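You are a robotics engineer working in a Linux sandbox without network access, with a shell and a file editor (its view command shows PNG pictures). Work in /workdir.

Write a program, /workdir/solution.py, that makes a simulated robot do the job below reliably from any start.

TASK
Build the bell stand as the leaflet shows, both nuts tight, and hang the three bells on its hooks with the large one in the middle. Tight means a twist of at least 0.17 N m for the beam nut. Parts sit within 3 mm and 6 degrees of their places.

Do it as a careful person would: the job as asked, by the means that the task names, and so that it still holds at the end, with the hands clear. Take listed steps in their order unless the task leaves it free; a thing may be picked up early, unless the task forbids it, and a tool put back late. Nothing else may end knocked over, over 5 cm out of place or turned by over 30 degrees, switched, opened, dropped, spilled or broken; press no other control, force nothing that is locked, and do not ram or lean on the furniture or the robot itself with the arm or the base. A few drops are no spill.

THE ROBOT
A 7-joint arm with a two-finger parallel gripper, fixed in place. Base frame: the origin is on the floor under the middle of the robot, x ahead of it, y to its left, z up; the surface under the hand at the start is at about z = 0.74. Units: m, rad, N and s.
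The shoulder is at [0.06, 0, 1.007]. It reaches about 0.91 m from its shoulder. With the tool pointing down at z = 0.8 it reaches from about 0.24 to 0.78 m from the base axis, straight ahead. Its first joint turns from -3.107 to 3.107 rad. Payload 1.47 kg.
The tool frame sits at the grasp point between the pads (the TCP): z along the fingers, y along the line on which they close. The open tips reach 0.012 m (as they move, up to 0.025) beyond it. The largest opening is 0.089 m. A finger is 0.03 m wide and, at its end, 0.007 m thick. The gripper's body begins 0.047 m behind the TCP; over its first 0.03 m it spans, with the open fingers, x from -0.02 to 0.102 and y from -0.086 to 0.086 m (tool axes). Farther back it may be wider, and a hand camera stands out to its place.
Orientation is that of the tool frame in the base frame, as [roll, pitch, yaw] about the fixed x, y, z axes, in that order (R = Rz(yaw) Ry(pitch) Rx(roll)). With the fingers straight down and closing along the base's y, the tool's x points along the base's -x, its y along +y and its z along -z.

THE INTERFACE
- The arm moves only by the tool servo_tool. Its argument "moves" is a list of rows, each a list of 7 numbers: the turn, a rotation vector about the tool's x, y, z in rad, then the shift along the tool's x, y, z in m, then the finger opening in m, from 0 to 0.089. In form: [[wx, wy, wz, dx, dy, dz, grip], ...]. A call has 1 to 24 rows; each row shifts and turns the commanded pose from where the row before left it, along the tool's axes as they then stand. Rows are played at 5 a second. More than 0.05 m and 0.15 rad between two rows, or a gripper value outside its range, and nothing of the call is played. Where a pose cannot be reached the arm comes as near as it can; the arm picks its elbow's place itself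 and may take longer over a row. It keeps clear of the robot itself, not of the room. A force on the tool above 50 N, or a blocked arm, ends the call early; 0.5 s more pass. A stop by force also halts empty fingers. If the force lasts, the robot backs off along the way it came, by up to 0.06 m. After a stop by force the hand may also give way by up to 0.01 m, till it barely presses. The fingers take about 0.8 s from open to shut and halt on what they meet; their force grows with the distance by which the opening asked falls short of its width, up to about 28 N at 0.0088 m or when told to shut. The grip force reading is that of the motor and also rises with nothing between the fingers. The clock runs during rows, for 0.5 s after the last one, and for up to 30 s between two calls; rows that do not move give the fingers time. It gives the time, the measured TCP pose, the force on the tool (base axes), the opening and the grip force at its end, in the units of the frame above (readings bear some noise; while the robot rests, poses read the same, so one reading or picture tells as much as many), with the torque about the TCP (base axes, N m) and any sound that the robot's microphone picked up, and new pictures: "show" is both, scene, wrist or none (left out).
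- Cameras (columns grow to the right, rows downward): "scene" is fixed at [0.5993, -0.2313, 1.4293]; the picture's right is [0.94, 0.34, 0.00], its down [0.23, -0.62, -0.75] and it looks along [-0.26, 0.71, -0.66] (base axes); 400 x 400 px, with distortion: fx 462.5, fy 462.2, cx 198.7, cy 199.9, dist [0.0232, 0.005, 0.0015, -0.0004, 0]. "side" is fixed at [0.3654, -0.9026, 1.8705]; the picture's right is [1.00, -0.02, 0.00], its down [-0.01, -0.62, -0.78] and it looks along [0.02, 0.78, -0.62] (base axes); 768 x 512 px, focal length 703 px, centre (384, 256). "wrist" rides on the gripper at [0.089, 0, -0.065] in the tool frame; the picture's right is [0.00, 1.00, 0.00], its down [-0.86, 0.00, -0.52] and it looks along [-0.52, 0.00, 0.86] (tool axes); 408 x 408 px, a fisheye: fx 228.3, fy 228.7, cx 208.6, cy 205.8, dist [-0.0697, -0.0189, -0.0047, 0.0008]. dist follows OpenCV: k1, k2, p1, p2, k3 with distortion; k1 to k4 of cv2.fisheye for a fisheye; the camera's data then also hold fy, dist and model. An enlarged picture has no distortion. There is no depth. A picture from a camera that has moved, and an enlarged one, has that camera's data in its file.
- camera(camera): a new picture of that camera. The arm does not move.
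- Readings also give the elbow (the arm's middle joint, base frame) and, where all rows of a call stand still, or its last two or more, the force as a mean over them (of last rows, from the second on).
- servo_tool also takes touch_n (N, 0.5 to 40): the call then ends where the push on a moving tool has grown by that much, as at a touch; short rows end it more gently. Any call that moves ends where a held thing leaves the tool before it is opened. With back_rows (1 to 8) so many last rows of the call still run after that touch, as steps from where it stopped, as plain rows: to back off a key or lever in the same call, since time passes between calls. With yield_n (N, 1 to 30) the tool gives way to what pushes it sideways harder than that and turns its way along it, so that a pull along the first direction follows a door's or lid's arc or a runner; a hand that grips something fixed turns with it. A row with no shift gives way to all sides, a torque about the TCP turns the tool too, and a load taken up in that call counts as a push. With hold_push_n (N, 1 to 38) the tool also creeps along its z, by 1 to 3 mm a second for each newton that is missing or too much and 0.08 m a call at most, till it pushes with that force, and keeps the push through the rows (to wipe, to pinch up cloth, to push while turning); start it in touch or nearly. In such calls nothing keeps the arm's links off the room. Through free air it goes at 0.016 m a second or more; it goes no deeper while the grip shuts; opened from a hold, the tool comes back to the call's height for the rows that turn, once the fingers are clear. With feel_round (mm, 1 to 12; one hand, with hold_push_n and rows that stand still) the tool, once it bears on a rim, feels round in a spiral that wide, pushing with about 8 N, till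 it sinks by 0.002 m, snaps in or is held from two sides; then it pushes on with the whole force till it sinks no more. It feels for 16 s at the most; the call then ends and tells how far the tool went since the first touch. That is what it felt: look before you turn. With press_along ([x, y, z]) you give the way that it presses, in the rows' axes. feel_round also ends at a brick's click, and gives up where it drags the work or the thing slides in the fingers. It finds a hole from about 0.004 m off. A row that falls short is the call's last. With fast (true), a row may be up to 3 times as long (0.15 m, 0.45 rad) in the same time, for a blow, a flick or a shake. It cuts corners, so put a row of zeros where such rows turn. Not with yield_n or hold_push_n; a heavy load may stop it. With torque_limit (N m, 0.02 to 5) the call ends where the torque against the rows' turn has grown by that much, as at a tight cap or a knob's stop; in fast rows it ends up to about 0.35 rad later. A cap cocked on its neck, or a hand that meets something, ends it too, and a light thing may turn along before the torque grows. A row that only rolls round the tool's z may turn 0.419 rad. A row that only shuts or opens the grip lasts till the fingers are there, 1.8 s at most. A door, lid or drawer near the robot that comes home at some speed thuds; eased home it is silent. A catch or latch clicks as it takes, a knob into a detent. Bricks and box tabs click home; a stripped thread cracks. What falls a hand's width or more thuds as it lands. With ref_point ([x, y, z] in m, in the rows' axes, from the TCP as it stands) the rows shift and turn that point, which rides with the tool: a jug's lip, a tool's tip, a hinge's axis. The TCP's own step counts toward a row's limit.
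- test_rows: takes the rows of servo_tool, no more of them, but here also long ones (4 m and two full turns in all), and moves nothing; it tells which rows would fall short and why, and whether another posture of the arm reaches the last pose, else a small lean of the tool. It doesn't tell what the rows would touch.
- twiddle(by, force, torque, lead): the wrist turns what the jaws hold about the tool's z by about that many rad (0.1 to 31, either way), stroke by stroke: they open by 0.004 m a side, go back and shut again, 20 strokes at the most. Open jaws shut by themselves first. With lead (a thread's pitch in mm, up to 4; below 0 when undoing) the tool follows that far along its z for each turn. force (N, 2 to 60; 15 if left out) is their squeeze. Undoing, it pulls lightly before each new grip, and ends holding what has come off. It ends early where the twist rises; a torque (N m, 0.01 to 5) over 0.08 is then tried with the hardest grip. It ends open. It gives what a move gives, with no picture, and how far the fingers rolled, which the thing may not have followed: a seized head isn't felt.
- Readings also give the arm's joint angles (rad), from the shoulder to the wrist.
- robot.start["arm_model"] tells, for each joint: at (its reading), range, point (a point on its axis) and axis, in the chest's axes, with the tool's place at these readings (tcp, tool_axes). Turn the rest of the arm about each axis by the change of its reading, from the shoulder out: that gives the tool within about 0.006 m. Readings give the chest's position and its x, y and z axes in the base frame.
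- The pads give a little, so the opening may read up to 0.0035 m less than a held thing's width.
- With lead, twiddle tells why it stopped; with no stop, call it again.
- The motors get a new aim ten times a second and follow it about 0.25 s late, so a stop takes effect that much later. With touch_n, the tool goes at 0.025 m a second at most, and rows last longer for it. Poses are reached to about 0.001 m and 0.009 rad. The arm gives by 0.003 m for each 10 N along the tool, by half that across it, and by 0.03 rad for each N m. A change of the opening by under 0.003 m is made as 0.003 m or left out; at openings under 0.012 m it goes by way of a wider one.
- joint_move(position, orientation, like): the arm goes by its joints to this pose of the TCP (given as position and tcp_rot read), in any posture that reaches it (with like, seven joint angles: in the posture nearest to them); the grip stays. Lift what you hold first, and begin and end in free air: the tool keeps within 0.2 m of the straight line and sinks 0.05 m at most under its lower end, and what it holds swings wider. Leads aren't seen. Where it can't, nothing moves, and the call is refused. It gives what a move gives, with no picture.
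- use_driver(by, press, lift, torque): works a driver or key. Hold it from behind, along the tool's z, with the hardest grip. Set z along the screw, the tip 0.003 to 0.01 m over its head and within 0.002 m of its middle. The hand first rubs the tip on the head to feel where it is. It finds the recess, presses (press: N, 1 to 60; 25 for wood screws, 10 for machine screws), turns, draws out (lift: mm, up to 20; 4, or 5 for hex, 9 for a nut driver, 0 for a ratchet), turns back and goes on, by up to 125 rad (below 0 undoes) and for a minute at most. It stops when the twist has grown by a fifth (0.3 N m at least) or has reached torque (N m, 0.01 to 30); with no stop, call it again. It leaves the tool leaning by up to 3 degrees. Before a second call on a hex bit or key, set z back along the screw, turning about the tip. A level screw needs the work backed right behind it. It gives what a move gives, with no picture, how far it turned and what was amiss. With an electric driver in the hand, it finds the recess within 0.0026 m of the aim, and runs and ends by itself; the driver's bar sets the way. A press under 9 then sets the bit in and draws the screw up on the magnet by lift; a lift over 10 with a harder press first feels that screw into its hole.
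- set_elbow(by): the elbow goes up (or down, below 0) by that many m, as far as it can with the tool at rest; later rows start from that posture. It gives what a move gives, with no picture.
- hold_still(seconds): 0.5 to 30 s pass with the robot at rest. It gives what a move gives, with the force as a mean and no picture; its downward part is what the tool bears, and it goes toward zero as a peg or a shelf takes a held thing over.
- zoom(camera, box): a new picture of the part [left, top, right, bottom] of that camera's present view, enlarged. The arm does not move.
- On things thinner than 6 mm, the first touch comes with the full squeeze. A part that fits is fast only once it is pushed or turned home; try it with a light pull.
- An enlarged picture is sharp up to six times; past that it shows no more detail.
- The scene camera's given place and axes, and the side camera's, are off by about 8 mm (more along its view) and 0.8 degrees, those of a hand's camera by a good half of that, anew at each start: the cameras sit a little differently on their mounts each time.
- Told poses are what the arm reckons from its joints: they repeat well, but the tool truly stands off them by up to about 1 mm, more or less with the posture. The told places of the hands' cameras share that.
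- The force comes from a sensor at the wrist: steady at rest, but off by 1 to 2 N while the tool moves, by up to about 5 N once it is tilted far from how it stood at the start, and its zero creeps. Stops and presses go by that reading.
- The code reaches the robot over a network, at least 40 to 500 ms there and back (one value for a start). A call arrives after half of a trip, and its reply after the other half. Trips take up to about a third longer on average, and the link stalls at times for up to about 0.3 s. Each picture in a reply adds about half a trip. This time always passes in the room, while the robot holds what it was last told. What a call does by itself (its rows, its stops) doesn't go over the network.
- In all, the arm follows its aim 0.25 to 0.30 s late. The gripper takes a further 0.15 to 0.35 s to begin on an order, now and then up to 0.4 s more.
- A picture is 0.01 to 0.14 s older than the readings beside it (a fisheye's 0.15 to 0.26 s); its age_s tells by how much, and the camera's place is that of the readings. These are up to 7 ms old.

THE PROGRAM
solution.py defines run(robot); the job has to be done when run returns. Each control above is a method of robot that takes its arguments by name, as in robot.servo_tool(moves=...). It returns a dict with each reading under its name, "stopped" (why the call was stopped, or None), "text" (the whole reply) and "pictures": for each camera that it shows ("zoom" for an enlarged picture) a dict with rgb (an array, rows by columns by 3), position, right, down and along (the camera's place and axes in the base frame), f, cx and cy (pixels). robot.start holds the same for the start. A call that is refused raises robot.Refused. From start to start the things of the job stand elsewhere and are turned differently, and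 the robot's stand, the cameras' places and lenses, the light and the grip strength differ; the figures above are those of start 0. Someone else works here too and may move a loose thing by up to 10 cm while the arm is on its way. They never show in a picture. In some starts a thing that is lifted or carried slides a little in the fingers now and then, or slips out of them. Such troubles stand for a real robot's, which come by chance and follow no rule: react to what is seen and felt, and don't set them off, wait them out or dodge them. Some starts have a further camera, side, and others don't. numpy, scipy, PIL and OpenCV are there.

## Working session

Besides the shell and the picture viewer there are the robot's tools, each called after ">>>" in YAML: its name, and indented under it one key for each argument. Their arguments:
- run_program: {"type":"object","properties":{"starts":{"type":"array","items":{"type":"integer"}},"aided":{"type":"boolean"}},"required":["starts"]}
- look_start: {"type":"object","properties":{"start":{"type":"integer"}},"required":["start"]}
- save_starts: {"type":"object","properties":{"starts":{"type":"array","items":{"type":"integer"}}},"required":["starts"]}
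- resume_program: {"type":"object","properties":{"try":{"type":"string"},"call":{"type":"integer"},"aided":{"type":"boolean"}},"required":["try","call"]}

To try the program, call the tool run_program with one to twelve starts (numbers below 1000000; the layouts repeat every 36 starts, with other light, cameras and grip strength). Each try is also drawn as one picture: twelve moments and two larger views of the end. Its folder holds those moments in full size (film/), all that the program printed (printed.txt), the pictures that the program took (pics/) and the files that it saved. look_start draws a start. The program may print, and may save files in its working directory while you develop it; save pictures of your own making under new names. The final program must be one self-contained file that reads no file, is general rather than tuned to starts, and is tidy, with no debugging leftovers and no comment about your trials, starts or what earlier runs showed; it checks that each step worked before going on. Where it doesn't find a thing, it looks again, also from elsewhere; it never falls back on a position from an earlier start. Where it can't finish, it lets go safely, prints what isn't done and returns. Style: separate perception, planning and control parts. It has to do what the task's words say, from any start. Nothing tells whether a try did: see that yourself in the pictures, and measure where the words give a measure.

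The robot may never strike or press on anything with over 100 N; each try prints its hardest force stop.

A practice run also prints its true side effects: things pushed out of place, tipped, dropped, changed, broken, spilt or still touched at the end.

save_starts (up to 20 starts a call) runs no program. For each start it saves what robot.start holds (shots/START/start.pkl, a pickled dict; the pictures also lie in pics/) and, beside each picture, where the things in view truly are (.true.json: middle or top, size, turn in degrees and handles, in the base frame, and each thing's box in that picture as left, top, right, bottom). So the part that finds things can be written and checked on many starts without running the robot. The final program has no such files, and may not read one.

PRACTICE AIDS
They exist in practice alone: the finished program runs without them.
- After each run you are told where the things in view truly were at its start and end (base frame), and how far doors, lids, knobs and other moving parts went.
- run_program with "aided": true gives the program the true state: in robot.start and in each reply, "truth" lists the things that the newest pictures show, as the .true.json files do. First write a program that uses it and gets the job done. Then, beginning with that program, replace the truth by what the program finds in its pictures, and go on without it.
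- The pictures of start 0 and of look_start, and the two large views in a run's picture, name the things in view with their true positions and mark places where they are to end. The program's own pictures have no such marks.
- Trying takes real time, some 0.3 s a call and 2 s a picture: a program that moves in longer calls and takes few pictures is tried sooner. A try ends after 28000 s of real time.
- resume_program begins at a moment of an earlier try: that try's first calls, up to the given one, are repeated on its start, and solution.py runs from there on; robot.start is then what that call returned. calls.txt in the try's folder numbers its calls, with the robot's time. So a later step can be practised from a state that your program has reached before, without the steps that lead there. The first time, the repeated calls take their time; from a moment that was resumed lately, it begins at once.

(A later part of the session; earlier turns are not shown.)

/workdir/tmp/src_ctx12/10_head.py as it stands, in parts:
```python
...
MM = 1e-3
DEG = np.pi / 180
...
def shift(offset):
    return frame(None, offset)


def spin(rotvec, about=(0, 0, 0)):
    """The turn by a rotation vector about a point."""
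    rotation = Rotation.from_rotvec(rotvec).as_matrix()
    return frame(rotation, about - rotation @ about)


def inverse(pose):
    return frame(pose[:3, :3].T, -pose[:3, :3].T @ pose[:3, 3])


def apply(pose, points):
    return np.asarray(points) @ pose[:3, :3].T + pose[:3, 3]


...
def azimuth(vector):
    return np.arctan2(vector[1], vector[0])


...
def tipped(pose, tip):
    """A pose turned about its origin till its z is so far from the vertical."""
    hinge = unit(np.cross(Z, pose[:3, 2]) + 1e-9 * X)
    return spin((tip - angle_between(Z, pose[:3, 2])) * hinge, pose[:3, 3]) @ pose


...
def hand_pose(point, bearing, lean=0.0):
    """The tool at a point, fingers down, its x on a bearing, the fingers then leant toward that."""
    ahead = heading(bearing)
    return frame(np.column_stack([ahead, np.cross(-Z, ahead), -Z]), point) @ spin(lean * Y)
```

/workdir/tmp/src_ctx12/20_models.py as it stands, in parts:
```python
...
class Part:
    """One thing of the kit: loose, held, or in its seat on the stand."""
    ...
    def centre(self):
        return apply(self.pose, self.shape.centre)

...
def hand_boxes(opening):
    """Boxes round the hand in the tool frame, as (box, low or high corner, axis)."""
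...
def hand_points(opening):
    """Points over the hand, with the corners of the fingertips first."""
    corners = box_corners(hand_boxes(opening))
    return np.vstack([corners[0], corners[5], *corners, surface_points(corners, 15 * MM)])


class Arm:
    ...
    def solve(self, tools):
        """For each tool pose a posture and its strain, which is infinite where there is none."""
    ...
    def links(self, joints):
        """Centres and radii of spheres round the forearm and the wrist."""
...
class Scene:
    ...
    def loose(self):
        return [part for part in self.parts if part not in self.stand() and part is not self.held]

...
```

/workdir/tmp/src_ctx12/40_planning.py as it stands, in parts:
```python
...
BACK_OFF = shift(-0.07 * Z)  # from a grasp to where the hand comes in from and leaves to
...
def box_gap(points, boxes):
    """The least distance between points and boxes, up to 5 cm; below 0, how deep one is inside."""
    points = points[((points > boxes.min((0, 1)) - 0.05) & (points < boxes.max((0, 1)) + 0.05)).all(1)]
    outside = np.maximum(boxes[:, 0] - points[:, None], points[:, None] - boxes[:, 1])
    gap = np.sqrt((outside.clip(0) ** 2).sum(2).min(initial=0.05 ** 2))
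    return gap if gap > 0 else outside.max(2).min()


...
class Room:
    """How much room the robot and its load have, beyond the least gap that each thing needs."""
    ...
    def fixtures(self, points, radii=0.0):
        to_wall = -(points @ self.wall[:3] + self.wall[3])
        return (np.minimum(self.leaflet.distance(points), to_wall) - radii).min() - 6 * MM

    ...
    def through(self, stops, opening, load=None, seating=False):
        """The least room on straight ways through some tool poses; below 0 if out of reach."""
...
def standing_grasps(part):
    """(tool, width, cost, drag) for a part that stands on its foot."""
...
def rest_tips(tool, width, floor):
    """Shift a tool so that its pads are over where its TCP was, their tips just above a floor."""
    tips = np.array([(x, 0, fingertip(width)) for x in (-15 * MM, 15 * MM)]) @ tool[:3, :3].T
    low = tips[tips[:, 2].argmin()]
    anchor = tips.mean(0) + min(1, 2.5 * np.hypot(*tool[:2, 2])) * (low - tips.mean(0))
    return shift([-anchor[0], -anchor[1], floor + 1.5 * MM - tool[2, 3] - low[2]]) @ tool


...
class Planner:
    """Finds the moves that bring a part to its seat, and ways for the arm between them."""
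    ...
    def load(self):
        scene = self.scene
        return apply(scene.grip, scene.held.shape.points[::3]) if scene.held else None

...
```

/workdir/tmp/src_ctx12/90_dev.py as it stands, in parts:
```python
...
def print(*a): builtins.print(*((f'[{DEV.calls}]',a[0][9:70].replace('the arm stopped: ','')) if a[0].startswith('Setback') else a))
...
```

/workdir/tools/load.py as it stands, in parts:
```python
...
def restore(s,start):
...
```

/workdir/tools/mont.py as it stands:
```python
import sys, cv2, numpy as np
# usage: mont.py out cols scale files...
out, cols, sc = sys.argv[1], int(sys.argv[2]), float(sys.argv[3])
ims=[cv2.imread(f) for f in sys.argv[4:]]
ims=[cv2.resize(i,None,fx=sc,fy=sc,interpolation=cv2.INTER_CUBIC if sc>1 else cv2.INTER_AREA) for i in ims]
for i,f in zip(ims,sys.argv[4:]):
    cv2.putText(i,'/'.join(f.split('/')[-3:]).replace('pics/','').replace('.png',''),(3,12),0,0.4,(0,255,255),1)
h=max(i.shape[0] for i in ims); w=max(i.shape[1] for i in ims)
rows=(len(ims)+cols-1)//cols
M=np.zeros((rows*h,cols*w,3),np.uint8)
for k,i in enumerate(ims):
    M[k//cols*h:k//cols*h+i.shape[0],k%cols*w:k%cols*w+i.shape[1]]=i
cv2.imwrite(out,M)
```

```bash
cd /workdir && sed -n '/^LEAFLET/,/^def fingertip/p' src/20_models.py | head -70; cat > tmp/t22.py <<'E'
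exec(open('/workdir/tools/load.py').read())
d='/workdir/runs/042_start34/dbg/'; start=pickle.load(open(d+'start.pkl','rb'))
s=pickle.load(open(d+f'state_0212.pkl','rb')); sc,cam=restore(s,start); arm=cam.arm
nut=[p for p in sc.loose() if p.kind=='nut' and p.centre[1]>.8][0]
import re
for f in sorted(glob.glob(d+'023[0-9].pkl')+glob.glob(d+'024[0-9].pkl')): pass
print(nut.centre,nut.tip/DEG)
nut.pose=tipped(nut.pose,93*DEG); nut.pose=shift(np.array([.273,.821,0])-nut.centre*(1,1,0)+(sc.table-nut.bottom)*Z)@nut.pose
room=Room(sc,arm,nut); pl=Planner(sc,arm); rad=azimuth(nut.centre-arm.shoulder); waist=apply(nut.pose,.011*Z)
print(apply(inverse(sc.leaflet),waist))
for roll in (0,-15,-30):
  for op in (0.039,):
    print('roll',roll,'opening',op)
    for lean in (45,50,55,60,65):
        row=[]
        for az in np.arange(-52.5,-30,2.5):
            tool=rest_tips(hand_pose(waist,rad+az*DEG,lean*DEG),.025,sc.table)@spin(roll*DEG*Z)
            tool=shift((sc.table+.0015-apply(tool,hand_points(op)[:16])[:,2].min())*Z)@tool
            q,st=arm.solve([tool])
            if st[0]==np.inf: row.append('       .        '); continue
            sp,rr=arm.links(q)
            row.append('%3.0f/%3.0f/%3.0f/%.2f'%(1e3*room.fixtures(apply(tool,hand_points(op))),1e3*room.fixtures(sp[0],rr),1e3*room.through([tool@BACK_OFF,tool],op),q[0,3]))
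        print(lean,' '.join(row))
E
OPENBLAS_NUM_THREADS=1 python3 tmp/t22.py; python3 - <<'E'
import json,glob
for s in (17,):
    for f in glob.glob(f'/workdir/shots/{s}/pics/*scene.true.json'): print(str(json.load(open(f)))[:300])
E
```

```text
LEAFLET_WIDTH, LEAFLET_DEPTH, LEAFLET_HEIGHT, LEAFLET_LEAN = 0.42, 0.193, 0.265, 0.14


def leaflet_solid(pose, margin=0.0):
    """The propped-up leaflet. Its frame is at the middle of its front edge, x toward the back."""
    side = [(-margin, 0), (LEAFLET_LEAN - margin, LEAFLET_HEIGHT + margin),
            (LEAFLET_DEPTH + margin, LEAFLET_HEIGHT + margin), (LEAFLET_DEPTH + margin, 0)]
    half = LEAFLET_WIDTH / 2 + margin
    return Solid(apply(pose, [(x, y, z) for x, z in side for y in (-half, half)]))


OPEN = 0.089


def fingertip(opening):
[0.2727 0.8188 0.7497] 122.83984351519393
[0.1198 0.2739 0.0126]
roll 0 opening 0.039
45        .                .                .                .                .                .                .                .         -11/ 16/ -9/0.66
50        .                .                .                .                .                .          -8/ 28/ -4/0.63  -9/ 22/ -2/0.71 -11/ 20/ -5/0.76
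55        .                .                .                .                .          -5/ 35/ -3/0.64  -7/ 29/ -3/0.72  -9/ 24/ -6/0.78 -10/ 24/ -9/0.83
60        .                .                .                .          -2/ 44/ -2/0.61  -5/ 37/ -3/0.71  -7/ 30/ -2/0.78  -8/ 26/ -6/0.83 -10/ 26/ -9/0.87
65        .                .                .                .          -2/ 45/ -2/0.66  -4/ 39/ -4/0.75  -6/ 32/ -3/0.81  -8/ 27/ -5/0.87 -10/ 28/ -9/0.91
roll -15 opening 0.039
45        .                .                .                .                .                .                .                .         -11/ 17/ -8/0.67
50        .                .                .                .                .                .          -8/ 28/ -4/0.65  -9/ 22/ -2/0.72 -10/ 22/ -5/0.77
55        .                .                .                .                .          -5/ 35/ -3/0.66  -7/ 29/ -3/0.74  -9/ 26/ -6/0.79 -10/ 26/ -9/0.84
60        .                .                .                .          -2/ 44/ -2/0.63  -4/ 37/ -2/0.73  -6/ 30/ -3/0.79  -8/ 29/ -5/0.84 -10/ 29/ -9/0.88
65        .                .                .                .          -1/ 45/ -1/0.68  -4/ 39/ -4/0.77  -6/ 32/ -3/0.83  -8/ 30/ -5/0.88 -10/ 30/ -8/0.92
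roll -30 opening 0.039
45        .                .                .                .                .                .                .          -5/ 21/ -2/0.60  -6/ 18/ -5/0.68
50        .                .                .                .                .                .          -4/ 28/ -3/0.66  -5/ 24/ -2/0.73  -6/ 24/ -4/0.78
55        .                .                .                .                .          -2/ 35/ -2/0.67  -3/ 29/ -3/0.75  -4/ 28/ -3/0.80  -6/ 28/ -4/0.85
60        .                .                .                .           1/ 44/  1/0.65  -1/ 37/ -1/0.74  -3/ 31/ -3/0.80  -4/ 31/ -2/0.85  -5/ 31/ -4/0.89
65        .                .                .                .           2/ 45/  2/0.69  -0/ 39/ -0/0.78  -2/ 32/ -2/0.84  -4/ 32/ -3/0.89  -5/ 32/ -4/0.93
{'time_s': 0.0, 'things': [{'name': 'bell stand base', 'centre': [0.341, 0.534, 0.813], 'size': [0.236, 0.078, 0.146], 'yaw': -50.0, 'tilt': 0, 'foot_top_z': [0.74, 0.886], 'box': [128, 155, 207, 242]}, {'name': 'hook beam', 'centre': [0.118, 0.761, 0.762], 'size': [0.22, 0.051, 0.044], 'yaw': 156.0
```

```bash
cd /workdir && python3 tools/mont.py tmp/m.png 4 0.9 runs/042_start34/dbg/02[34]*_ex*.jpg runs/042_start34/film/00*.png $(ls runs/042_start34/pics/*zoom.png | tail -8) && ls runs/042_start34/dbg/02[34]*.jpg
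```

```text
runs/042_start34/dbg/0235_ex0nut.jpg
runs/042_start34/dbg/0235_ex1nut.jpg
runs/042_start34/dbg/0241_ex0nut.jpg
runs/042_start34/dbg/0241_ex1nut.jpg
```

View /workdir/tmp/m.png

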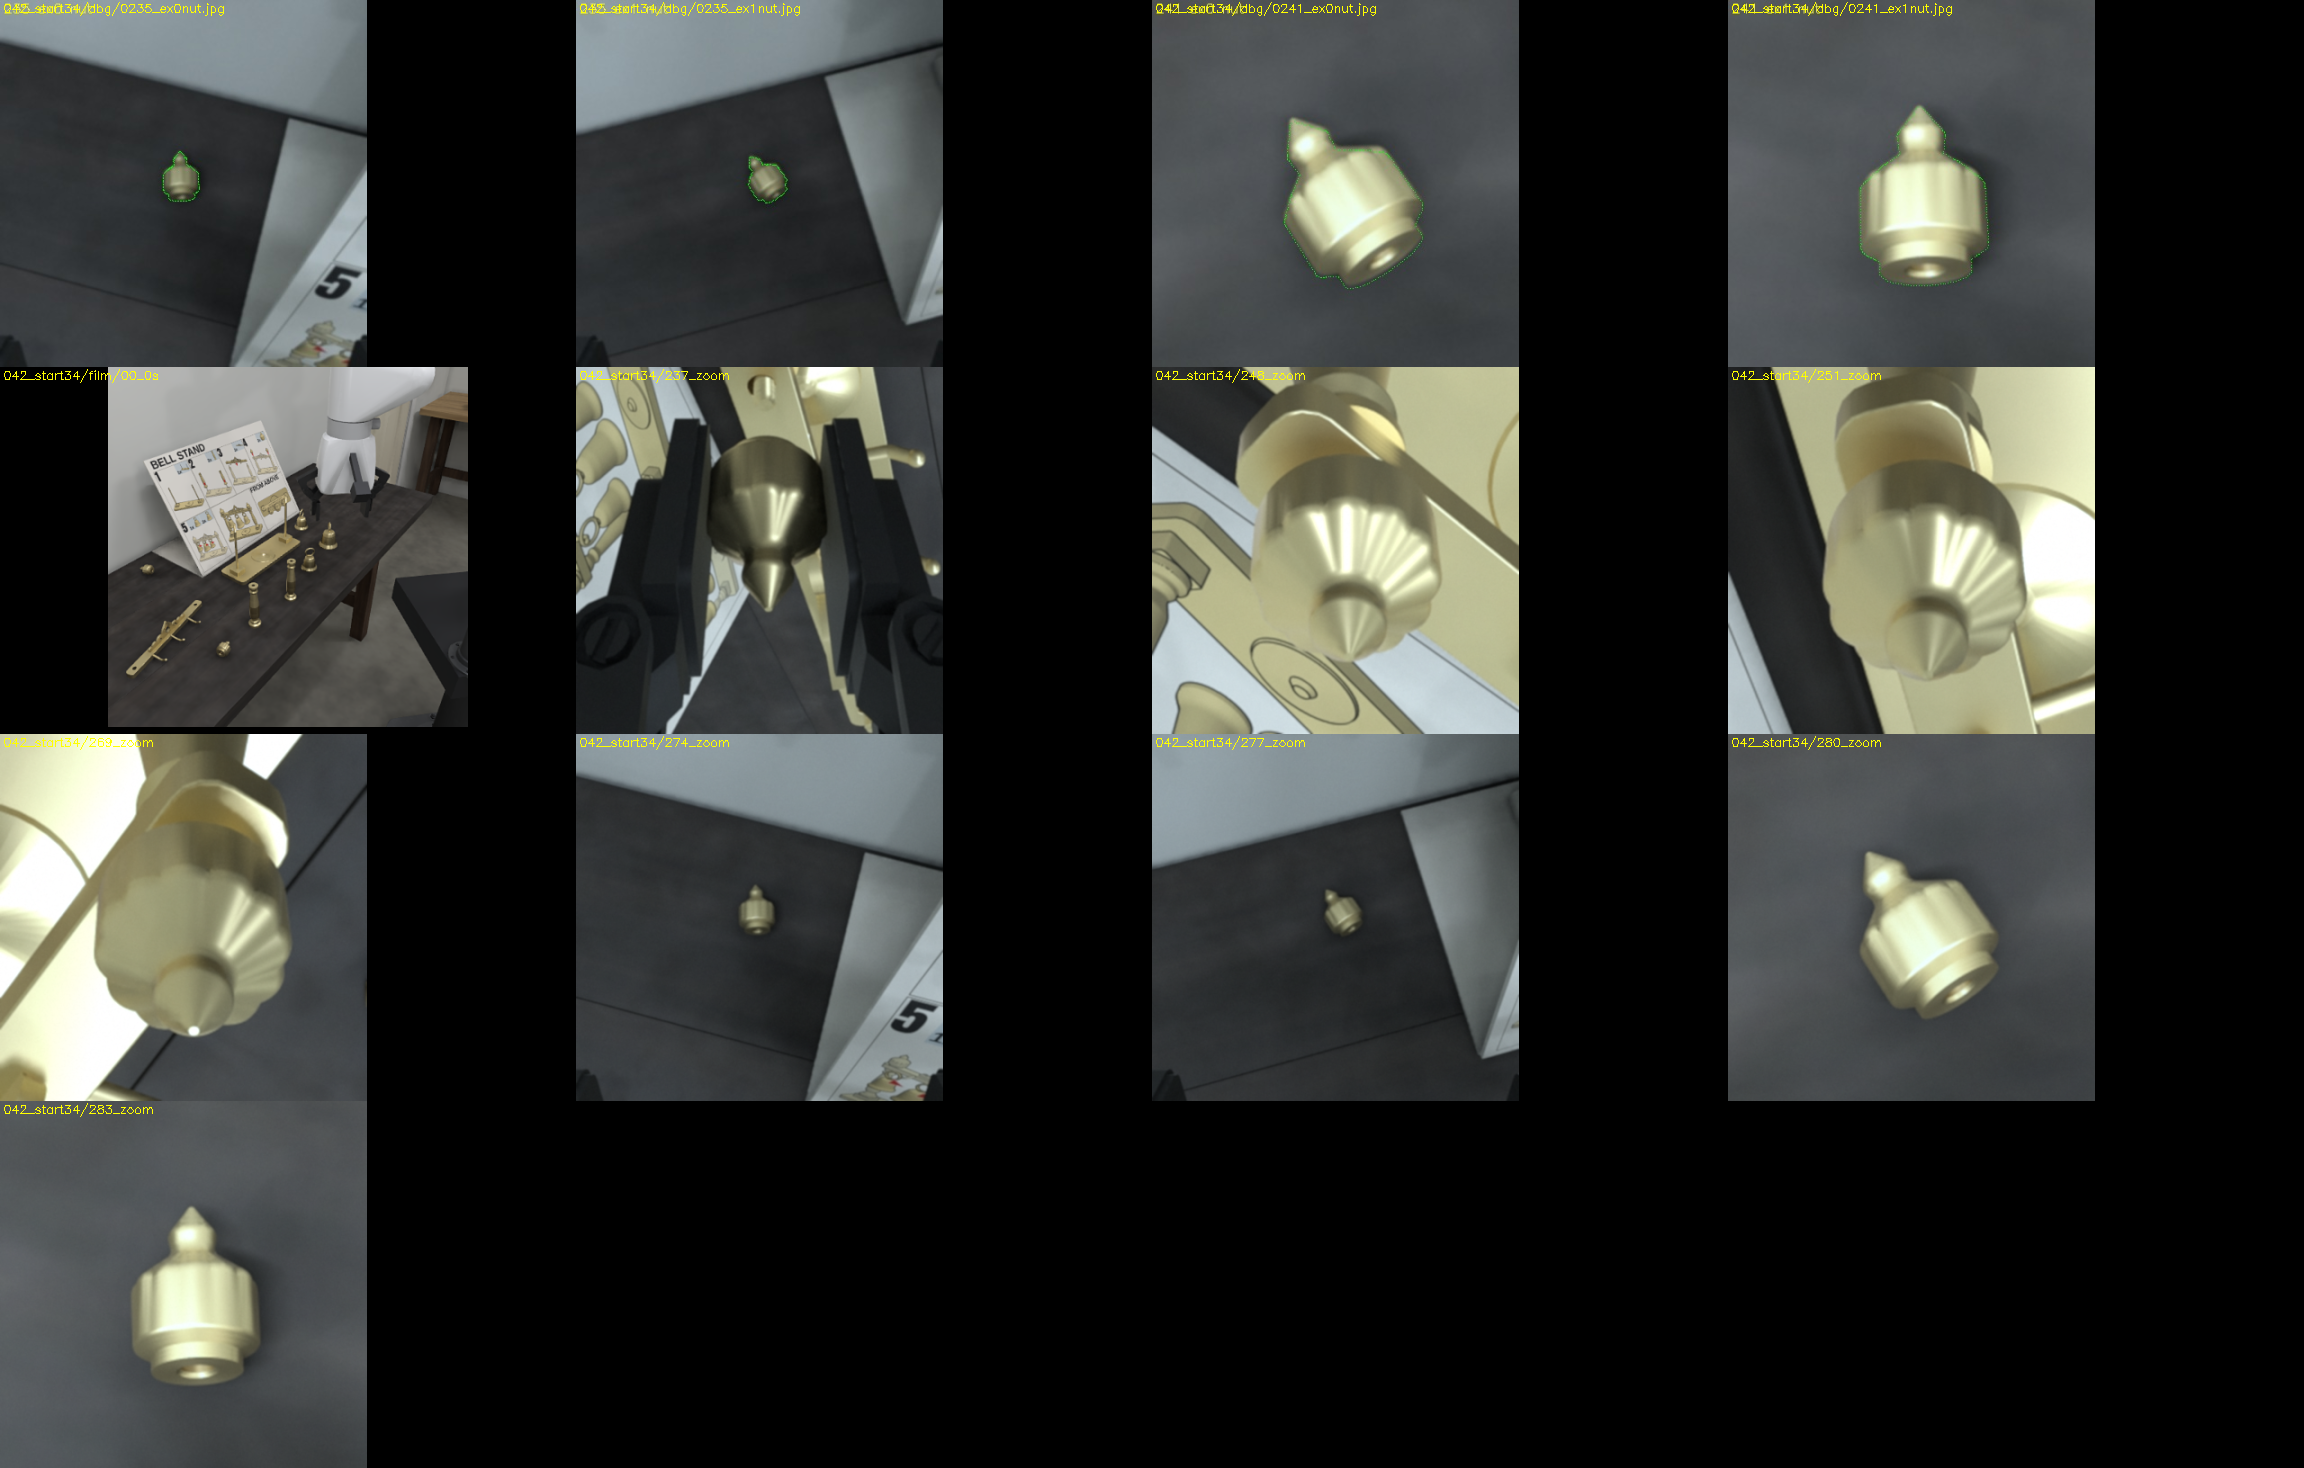

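```bash
cd /workdir && P=runs/041_start35/pics; awk 'NR>=108 && NR<=330' runs/041_start35/calls.txt | awk '{printf "%s:%s ", $1,substr($4,1,2)}'; echo; python3 tools/mont.py tmp/m.png 7 0.55 $(ls $P/*.png | awk -F/ '{split($NF,a,"_"); if (a[1]>=115 && a[1]<=330) print}' | head -49)
```

```text
108:se 109:se 110:ho 111:zo 112:se 113:jo 114:jo 115:ho 116:ca 117:zo 118:se 119:se 120:se 121:ho 122:se 123:jo 124:se 125:ho 126:ca 127:zo 128:jo 129:jo 130:se 131:ho 132:ca 133:zo 134:se 135:se 136:ho 137:se 138:jo 139:jo 140:ho 141:ca 142:zo 143:jo 144:jo 145:ho 146:ca 147:zo 148:se 149:se 150:ho 151:se 152:jo 153:ho 154:ca 155:zo 156:zo 157:zo 158:jo 159:se 160:ho 161:zo 162:jo 163:jo 164:ho 165:zo 166:jo 167:jo 168:ho 169:zo 170:jo 171:ho 172:zo 173:jo 174:ho 175:zo 176:jo 177:ho 178:zo 179:jo 180:ho 181:zo 182:jo 183:ho 184:zo 185:se 186:jo 187:ho 188:ca 189:zo 190:se 191:se 192:ho 193:se 194:jo 195:ho 196:ca 197:zo 198:zo 199:zo 200:jo 201:se 202:ho 203:zo 204:jo 205:jo 206:ho 207:zo 208:jo 209:ho 210:zo 211:jo 212:ho 213:zo 214:jo 215:ho 216:zo 217:jo 218:ho 219:zo 220:jo 221:ho 222:zo 223:jo 224:ho 225:zo 226:se 227:jo 228:ho 229:ca 230:zo 231:se 232:se 233:ho 234:se 235:jo 236:jo 237:se 238:ho 239:ca 240:zo 241:se 242:jo 243:ho 244:ca 245:zo 246:se 247:se 248:se 249:se 250:se 251:se 252:jo 253:se 254:ho 255:zo 256:jo 257:jo 258:ho 259:zo 260:jo 261:jo 262:ho 263:zo 264:jo 265:jo 266:ho 267:zo 268:jo 269:ho 270:zo 271:jo 272:ho 273:zo 274:jo 275:ho 276:zo 277:jo 278:ho 279:zo 280:se 281:jo 282:ho 283:ca 284:zo 285:se 286:se 287:ho 288:se 289:jo 290:ho 291:ca 292:zo 293:zo 294:zo 295:jo 296:se 297:ho 298:zo 299:jo 300:jo 301:ho 302:zo 303:jo 304:ho 305:zo 306:jo 307:ho 308:zo 309:jo 310:ho 311:zo 312:jo 313:ho 314:zo 315:jo 316:ho 317:zo 318:jo 319:ho 320:zo 321:se 322:jo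 323:ho 324:ca 325:zo 326:se 327:se 328:ho 329:se 330:jo 
```

View /workdir/tmp/m.png

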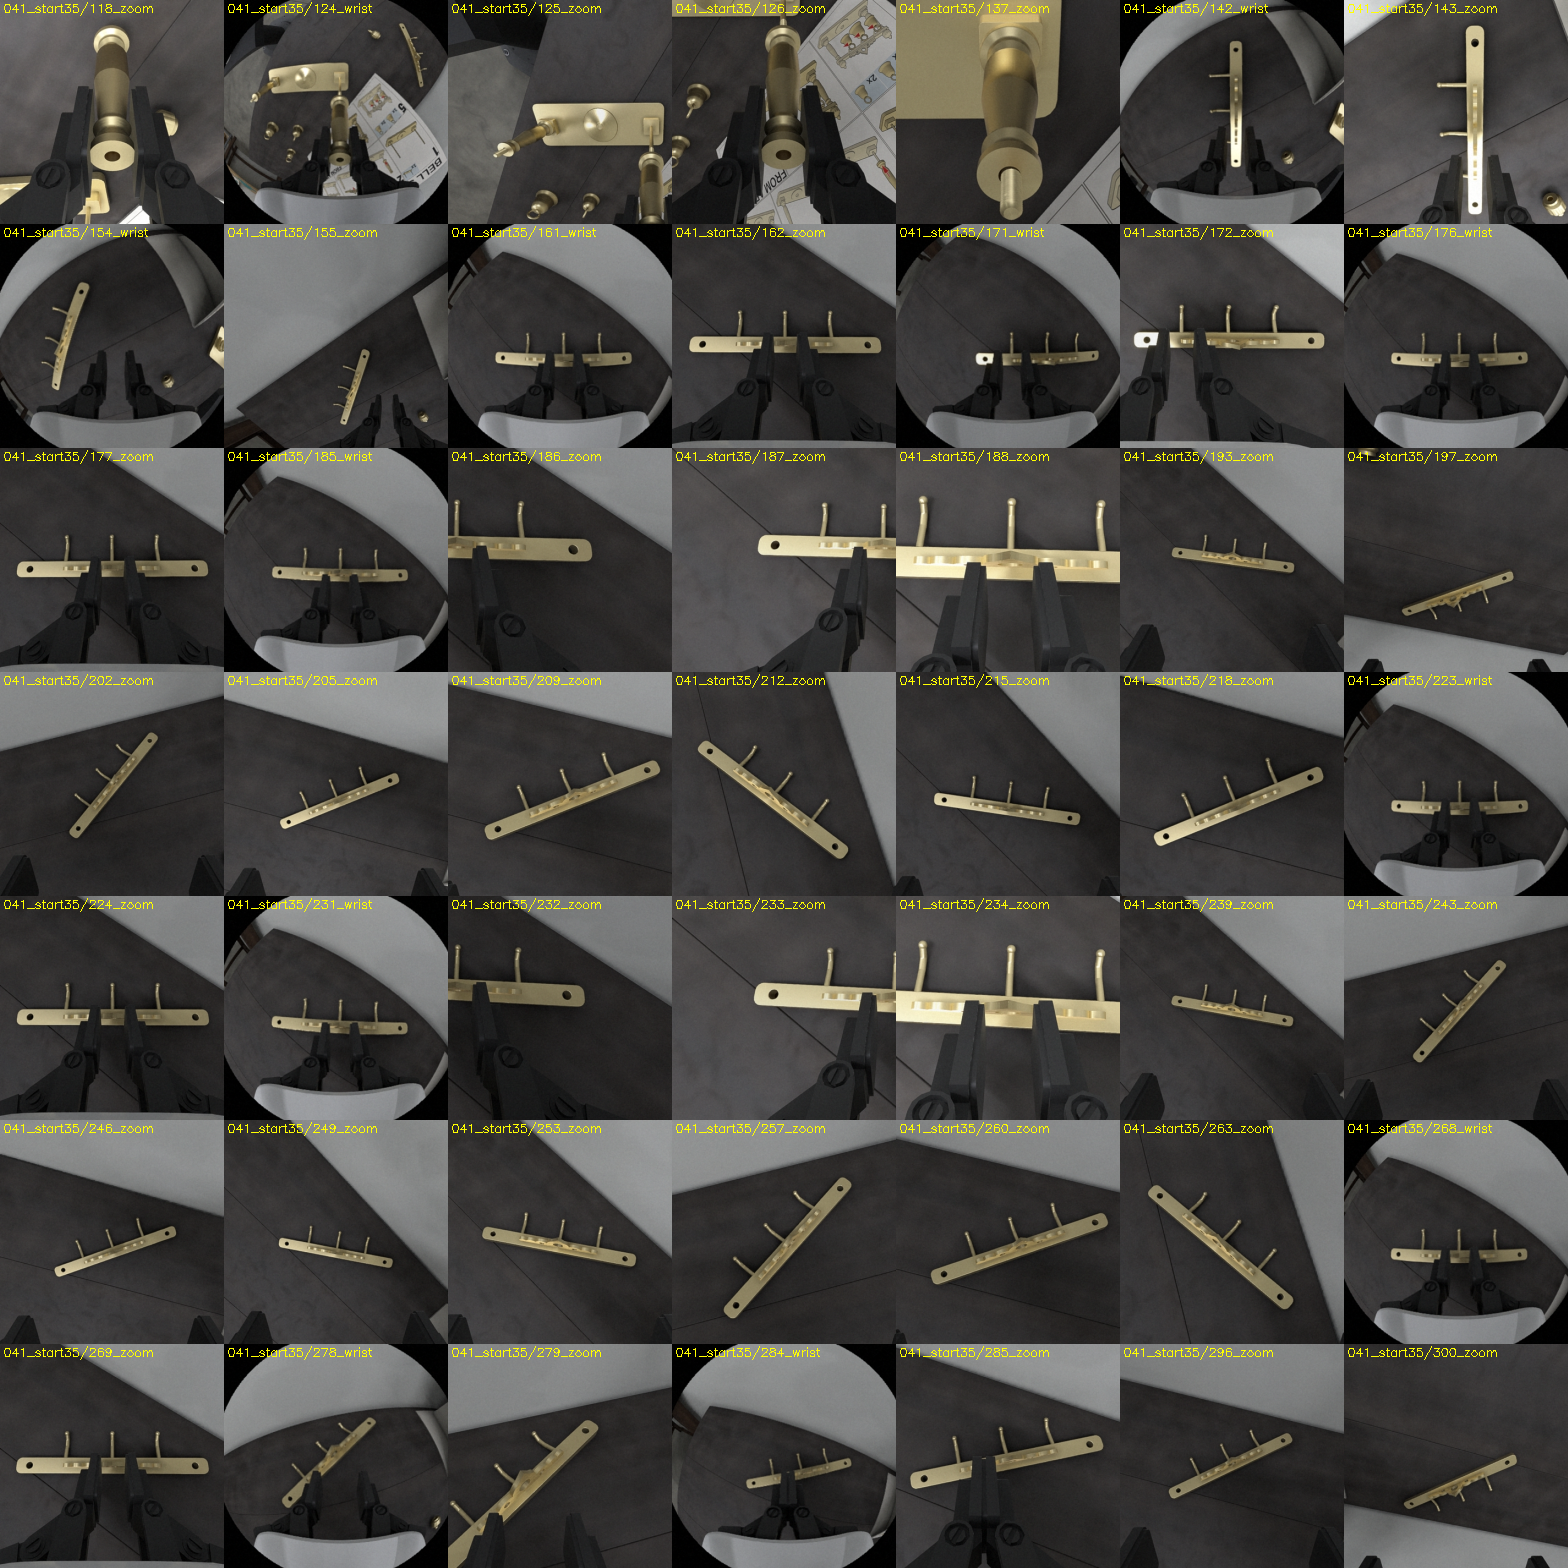

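```bash
cd /workdir && sed -n '1,/^LEAFLET_WIDTH/p' src/20_models.py | sed -n '1,175p'; python3 - <<'E'
import json,glob
for n in (143,162,172,177,224,269,279,285):
    j=json.load(open(f'/workdir/runs/041_start35/pics/{n}_zoom.json')); print(n,j['position'],j['along'],j['right'])
E
tools/ev.sh 042_start35 100 150 | cut -c1-220
```

```text
# ======================================================================================
# Models
# ======================================================================================

ROD_OFFSET, ROD_TOP, PLATE_TOP, BLOCK_TOP = 95 * MM, 146 * MM, 12 * MM, 24 * MM
PLATE_HALVES = np.array([118, 39]) * MM
PILLAR_HEIGHT, BEAM_HEIGHT = 104 * MM, 10 * MM
HOOK_SPACING = 55 * MM
THREAD, PITCH = 6.3 * MM, 1 * MM  # how far a nut runs down its rod, and how far in a turn
RING_RADIUS, WIRE_RADIUS = 10.9 * MM, 2 * MM
RING_HEIGHT = {"small bell": 47.3 * MM, "large bell": 57.9 * MM}
BELLS = tuple(RING_HEIGHT)
KIT = {"base": 1, "pillar": 2, "beam": 1, "nut": 2, "small bell": 2, "large bell": 1}


def lathe(profile, x=0.0, sides=32):
    """Convex slices of a turned part with a (radius, height) profile."""
    a = np.linspace(0, 2 * np.pi, sides, endpoint=False)
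    rings = [np.column_stack([x + r * np.cos(a), r * np.sin(a), np.full(sides, z)])
             for r, z in profile]
    return [np.vstack(pair) for pair in zip(rings, rings[1:])]


def slab(half_x, half_y, corner, bottom, top, x=0.0):
    """A flat bar with rounded corners."""
    a = np.linspace(0, np.pi / 2, 6)
    arc = np.column_stack([half_x - corner * (1 - np.cos(a)), half_y - corner * (1 - np.sin(a))])
    rim = np.vstack([arc * signs for signs in itertools.product((1, -1), repeat=2)]) + (x, 0)
    return [np.vstack([np.column_stack([rim, np.full(len(rim), z)]) for z in (bottom, top)])]


def wire(path, side, closed=False):
    """Round wire along a path that lies square to the direction side."""
    path = np.array(path, float)
    along = np.roll(path, -1, 0) - np.roll(path, 1, 0) if closed else np.gradient(path, axis=0)
    a = np.linspace(0, 2 * np.pi, 14, endpoint=False)[:, None]
    rings = [p + WIRE_RADIUS / MM * (np.cos(a) * side + np.sin(a) * np.cross(unit(d), side))
             for p, d in zip(path, along)]
    return [np.vstack(pair) for pair in zip(rings, rings[1:] + (rings[:1] if closed else []))]


def ball(centre, radius, count=60):
    k = np.arange(count) + 0.5
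    z, a = 1 - 2 * k / count, k * np.pi * (3 - 5 ** 0.5)
    r = np.sqrt(1 - z * z)
    return [centre + radius * np.column_stack([r * np.cos(a), r * np.sin(a), z])]


def crest(outline):
    """A piece of the beam's crest with an (x, z) outline."""
    return [np.array([(x, y, z) for x, z in outline for y in (-2.1, 2.1)])]


def base_pieces():
    """Of the plate only the top is modelled: its dark sides do not show against the table."""
    pieces = slab(*PLATE_HALVES / MM, 10, PLATE_TOP / MM - 0.2, PLATE_TOP / MM)
    pieces += lathe([(28, 12), (28, 13.5), (4, 20)])
    for x in (-ROD_OFFSET / MM, ROD_OFFSET / MM):
        pieces += slab(14, 14, 0.5, PLATE_TOP / MM, BLOCK_TOP / MM, x)
        pieces += lathe([(2.9, z) for z in np.linspace(24, 144.5, 5)] + [(1.8, 146)], x, 16)
    return pieces


def beam_pieces():
    pieces = [piece for x in (-73, 0, 73) for piece in slab(37, 8.9, 6.2, 0, 9.7, x)]
    pieces += slab(80, 8.9, 0.1, 0, 9.7) + crest([(-7.2, 34.3), (7.2, 34.3), (0, 43.9)])
    a = np.linspace(0, np.pi, 13)
    for x, z, r in [(0, 21, 15), (22, 12.9, 11), (38, 12.5, 8.3), (49.7, 11.5, 6.7)]:
        for centre in {x, -x}:
            arc = list(zip(centre + r * np.cos(a), z + r * np.sin(a)))
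            pieces += crest(arc + [(centre - r, 9.7), (centre + r, 9.7)])
    hook = [(-9, 6.5), (-23.2, 2.9), (-31, 2.8), (-35.7, 5.7), (-38.5, 7.9)]
    for x in (-HOOK_SPACING / MM, 0, HOOK_SPACING / MM):
        pieces += wire([(x, y, z) for y, z in hook], X) + ball(np.array([x, *hook[-1]]), 2.7)
    return pieces


def bell(profile, kind):
    a = np.linspace(0, 2 * np.pi, 24, endpoint=False)
    ring = RING_RADIUS * np.column_stack([np.cos(a), 0 * a, np.sin(a)]) + RING_HEIGHT[kind] * Z
    rests = [(0, 0, 180, 15), (106, 90, 360, 15), (105, 45, 360, 15), (105, -45, 360, 15),
             (100, 0, 360, 15)]
    leans = [(tip, 45, 360, 20) for tip in (20, 45, 80, 125)]
    return Shape(lathe(profile), rests, leans, wire(ring / MM, Y, closed=True))


def surface_points(pieces, spacing=3.5 * MM):
    """Evenly spread points on a set of convex pieces."""
    points = []
    for piece in pieces:
        triangles = piece[ConvexHull(piece).simplices]
        steps = np.ceil(np.linalg.norm(np.ptp(triangles, axis=1), axis=1) / spacing).astype(int)
        for n in np.unique(steps):
            mix = np.array([(i, j, n - i - j) for i in range(n + 1) for j in range(n + 1 - i)]) / n
            points.append((mix @ triangles[steps == n]).reshape(-1, 3))
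    points = np.vstack(points)
    outermost_first = points[np.argsort(-np.linalg.norm(points - points.mean(0), axis=1))]
    cells = np.round(outermost_first / spacing).astype(int)
    return outermost_first[np.unique(cells, axis=0, return_index=True)[1]]


class Shape:
    """A part as a union of convex pieces (in mm), with z up when it stands.

    rests lists the ways it can lie on a table: (tip angle about y, roll about its own z
    before that, the turn about the vertical after which it looks the same, search step);
    leans are those in which it needs a prop. The pieces of its head also show in front of its
    body. Flat upright sides mirror the dark table: those below the height skirt are left out
    of the pieces, and the rim of those that end at the height faint is not looked for.
    """

    def __init__(self, body, rests, leans=(), head=(), skirt=-1.0, faint=-1.0, points=None):
        pieces = self.pieces = [*body, *head]
        self.vertices, self.skirt, self.faint = np.vstack(pieces) * MM, skirt, faint
        ends = np.cumsum([0] + [len(piece) for piece in pieces])
        self.spans, self.head_start = list(zip(ends, ends[1:])), ends[len(body)]
        self.points = surface_points([piece * MM for piece in pieces]) if points is None else points
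        self.centre = (self.vertices.min(0) + self.vertices.max(0)) / 2
        self.radius = np.linalg.norm(self.vertices - self.centre, axis=1).max()
        self.turned, self.tips = rests[0][2] == 1, [rest[0] * DEG for rest in rests]
        self.rests, self.leans = (list(self.poses(ways)) for ways in (rests, leans))

    def poses(self, ways):
        for tip, roll, period, step in ways:
            pose = spin(tip * DEG * Y) @ spin(roll * DEG * Z)
            drop = apply(pose, self.vertices)[:, 2].min() if tip else 0.0
            pose = shift(-apply(pose, self.centre) * (1, 1, 0) - drop * Z) @ pose
            yield from (spin(a * DEG * Z) @ pose for a in range(0, period, step))


SHAPES = {
    "base": Shape(base_pieces(), [(0, 0, 180, 4)], skirt=PLATE_TOP + 0.1 * MM),
    "beam": Shape(beam_pieces(), [(0, 0, 360, 4), (90, -90, 360, 5), (138, 90, 360, 5)], faint=0.0),
    "pillar": Shape(lathe([(13.5, 0), (13.5, 5), (9, 9), (9.5, 11), (6.8, 15), (10.4, 24),
                           (10.4, 54), (6.7, 84.5), (8.9, 90), (6.4, 93.3), (9.5, 99.6), (9.5, 104)]),
                    [(0, 0, 1, 1), (92.3, 0, 360, 8)],
                    [(14, 0, 360, 45), (28, 0, 360, 20), (50, 0, 360, 12), (72, 0, 360, 10)]),
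    "nut": Shape(lathe([(9, 0), (9, 3), (12.5, 5.3), (12.3, 17), (8.9, 20.4), (4.3, 23.9)]),
                 [(0, 0, 1, 1), (92, 0, 360, 12), (123, 0, 360, 12), (57, 0, 360, 15)],
                 [(28, 0, 360, 30), (150, 0, 360, 30)],
                 lathe([(4.3, 23.9), (4.8, 28.3), (0.5, 34)])),
    "small bell": bell([(20, 0), (20, 3), (16, 6.5), (13.2, 26.3), (11.6, 31), (10.3, 32.8),
                        (5, 35.5)], "small bell"),
    "large bell": bell([(26, 0), (26, 3), (21.3, 8.5), (17.2, 34.1), (14.9, 41), (13, 43.2),
                        (6, 46.1)], "large bell"),
}


class Part:
    """One thing of the kit: loose, held, or in its seat on the stand."""

    def __init__(self, kind, pose, shape=None, members=None):
        self.kind, self.pose, self.shape = kind, pose, shape or SHAPES[kind]
        self.members = members or [self]
        self.seat, self.tight = None, False
        self.examined = False  # whether its pose comes from several sides at once
        self.corrections = 0  # how often it has been turned in its seat

    @property
    def centre(self):
        return apply(self.pose, self.shape.centre)

    @property
    def points(self):
        return apply(self.pose, self.shape.points)

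    @property
    def tip(self):
        return angle_between(Z, self.pose[:3, 2])

    @property
    def upright(self):
        return self.tip < 20 * DEG

    @property
143 [0.3375, 0.7124, 0.9336] [-0.2621, -0.076, -0.9621] [0.2833, -0.959, -0.0014]
162 [0.2421, 0.7692, 0.9271] [0.027, 0.2393, -0.9706] [0.9941, -0.1088, 0.0009]
172 [0.1937, 0.8257, 0.9324] [-0.0003, -0.018, -0.9998] [0.9934, -0.1146, 0.0018]
177 [0.2441, 0.773, 0.9267] [0.0278, 0.2391, -0.9706] [0.9922, -0.125, -0.0023]
224 [0.2455, 0.7863, 0.9262] [0.0322, 0.2366, -0.971] [0.9902, -0.1402, -0.0014]
269 [0.2466, 0.7944, 0.9268] [0.0483, 0.2359, -0.9706] [0.9824, -0.1871, 0.0034]
279 [0.1882, 0.7666, 0.9287] [0.3499, 0.2032, -0.9145] [0.5007, -0.8656, -0.0008]
285 [0.214, 0.8046, 0.9838] [0.1056, 0.2165, -0.9706] [0.907, -0.4212, 0.0048]
110 PLAN beam [0.283 0.713 0.762] 4 lean 15 -> beam lean 15 cost 2.7
143 PLAN nut [0.225 0.569 0.752] 25 lean -30 -> [0.225 0.569 0.74 ] lean 62 cost 4.7
```

```bash
cd /workdir && P=runs/041_start35/pics; awk 'NR>=330 && NR<=440' runs/041_start35/calls.txt | awk '{printf "%s:%s ", $1,substr($4,1,2)}'; echo; python3 tools/mont.py tmp/m.png 8 0.45 $(ls $P/*.png | awk -F/ '{split($NF,a,"_"); if (a[1]>=320 && a[1]<=500) print}' | head -56); cat > tmp/t23.py <<'E'
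exec(open('/workdir/tools/load.py').read())
p=Part('beam',shift([.5,0,.74]))
for tool,w,c,drag in standing_grasps(p):
    if w==5*MM or True:
        l=apply(inverse(p.pose),apply(tool,.025*Z))
        print(round(w*1e3),(l*1e3).round(),'dir',tool[:2,2].round(2),'gap %.1f'%(1e3*box_gap(apply(inverse(tool),p.points),hand_boxes(round(w+.014,3)))),end=' | ' if l[0]<.05 else '\n')
E
python3 tmp/t23.py | grep -o "5 \[[^|]*" | awk 'NR%3!=1' | head -30
```

```text
330:jo 331:ho 332:ca 333:zo 334:zo 335:zo 336:jo 337:se 338:ho 339:zo 340:jo 341:ho 342:zo 343:jo 344:ho 345:zo 346:jo 347:ho 348:zo 349:jo 350:ho 351:zo 352:jo 353:ho 354:zo 355:jo 356:ho 357:zo 358:se 359:jo 360:ho 361:ca 362:zo 363:se 364:se 365:ho 366:se 367:jo 368:ho 369:ca 370:zo 371:zo 372:zo 373:jo 374:se 375:ho 376:zo 377:jo 378:ho 379:zo 380:jo 381:ho 382:zo 383:jo 384:ho 385:zo 386:jo 387:ho 388:zo 389:jo 390:ho 391:zo 392:se 393:jo 394:ho 395:ca 396:zo 397:se 398:se 399:se 400:se 401:se 402:se 403:ho 404:se 405:jo 406:se 407:ho 408:zo 409:jo 410:ho 411:zo 412:jo 413:ho 414:zo 415:jo 416:ho 417:zo 418:jo 419:ho 420:zo 421:jo 422:ho 423:zo 424:jo 425:jo 426:ho 427:zo 428:jo 429:ho 430:zo 431:se 432:jo 433:ho 434:ca 435:zo 436:se 437:se 438:se 439:se 440:se 
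5 [  0. -35.   1.] dir [0. 0.] gap 7.0 
5 [ 55. -35.   1.] dir [0. 0.] gap 7.0
5 [  0. -26.   5.] dir [0.   0.26] gap 2.2 
5 [ 55. -26.   5.] dir [0.   0.26] gap 2.2
5 [  0. -22.   9.] dir [0.  0.5] gap 5.6 
5 [ 55. -22.   9.] dir [0.  0.5] gap 5.6
5 [  0. -24.  12.] dir [0.   0.71] gap 7.0 
5 [ 55. -24.  12.] dir [0.   0.71] gap 7.0
5 [  0. -26.  14.] dir [0.   0.82] gap 7.0 
5 [ 55. -26.  14.] dir [0.   0.82] gap 7.0
5 [  0. -35.   1.] dir [0. 0.] gap 7.0 
5 [ 55. -35.   1.] dir [0. 0.] gap 7.0
5 [  0. -44.   5.] dir [-0.   -0.26] gap 7.0 
5 [ 55. -44.   5.] dir [-0.   -0.26] gap 7.0
5 [  0. -48.   9.] dir [-0.  -0.5] gap 7.0 
5 [ 55. -48.   9.] dir [-0.  -0.5] gap 7.0
5 [  0. -46.  12.] dir [-0.   -0.71] gap 2.5 
5 [ 55. -46.  12.] dir [-0.   -0.71] gap 0.5
5 [  0. -44.  14.] dir [-0.   -0.82] gap -1.5 
5 [ 55. -44.  14.] dir [-0.   -0.82] gap -0.9
```

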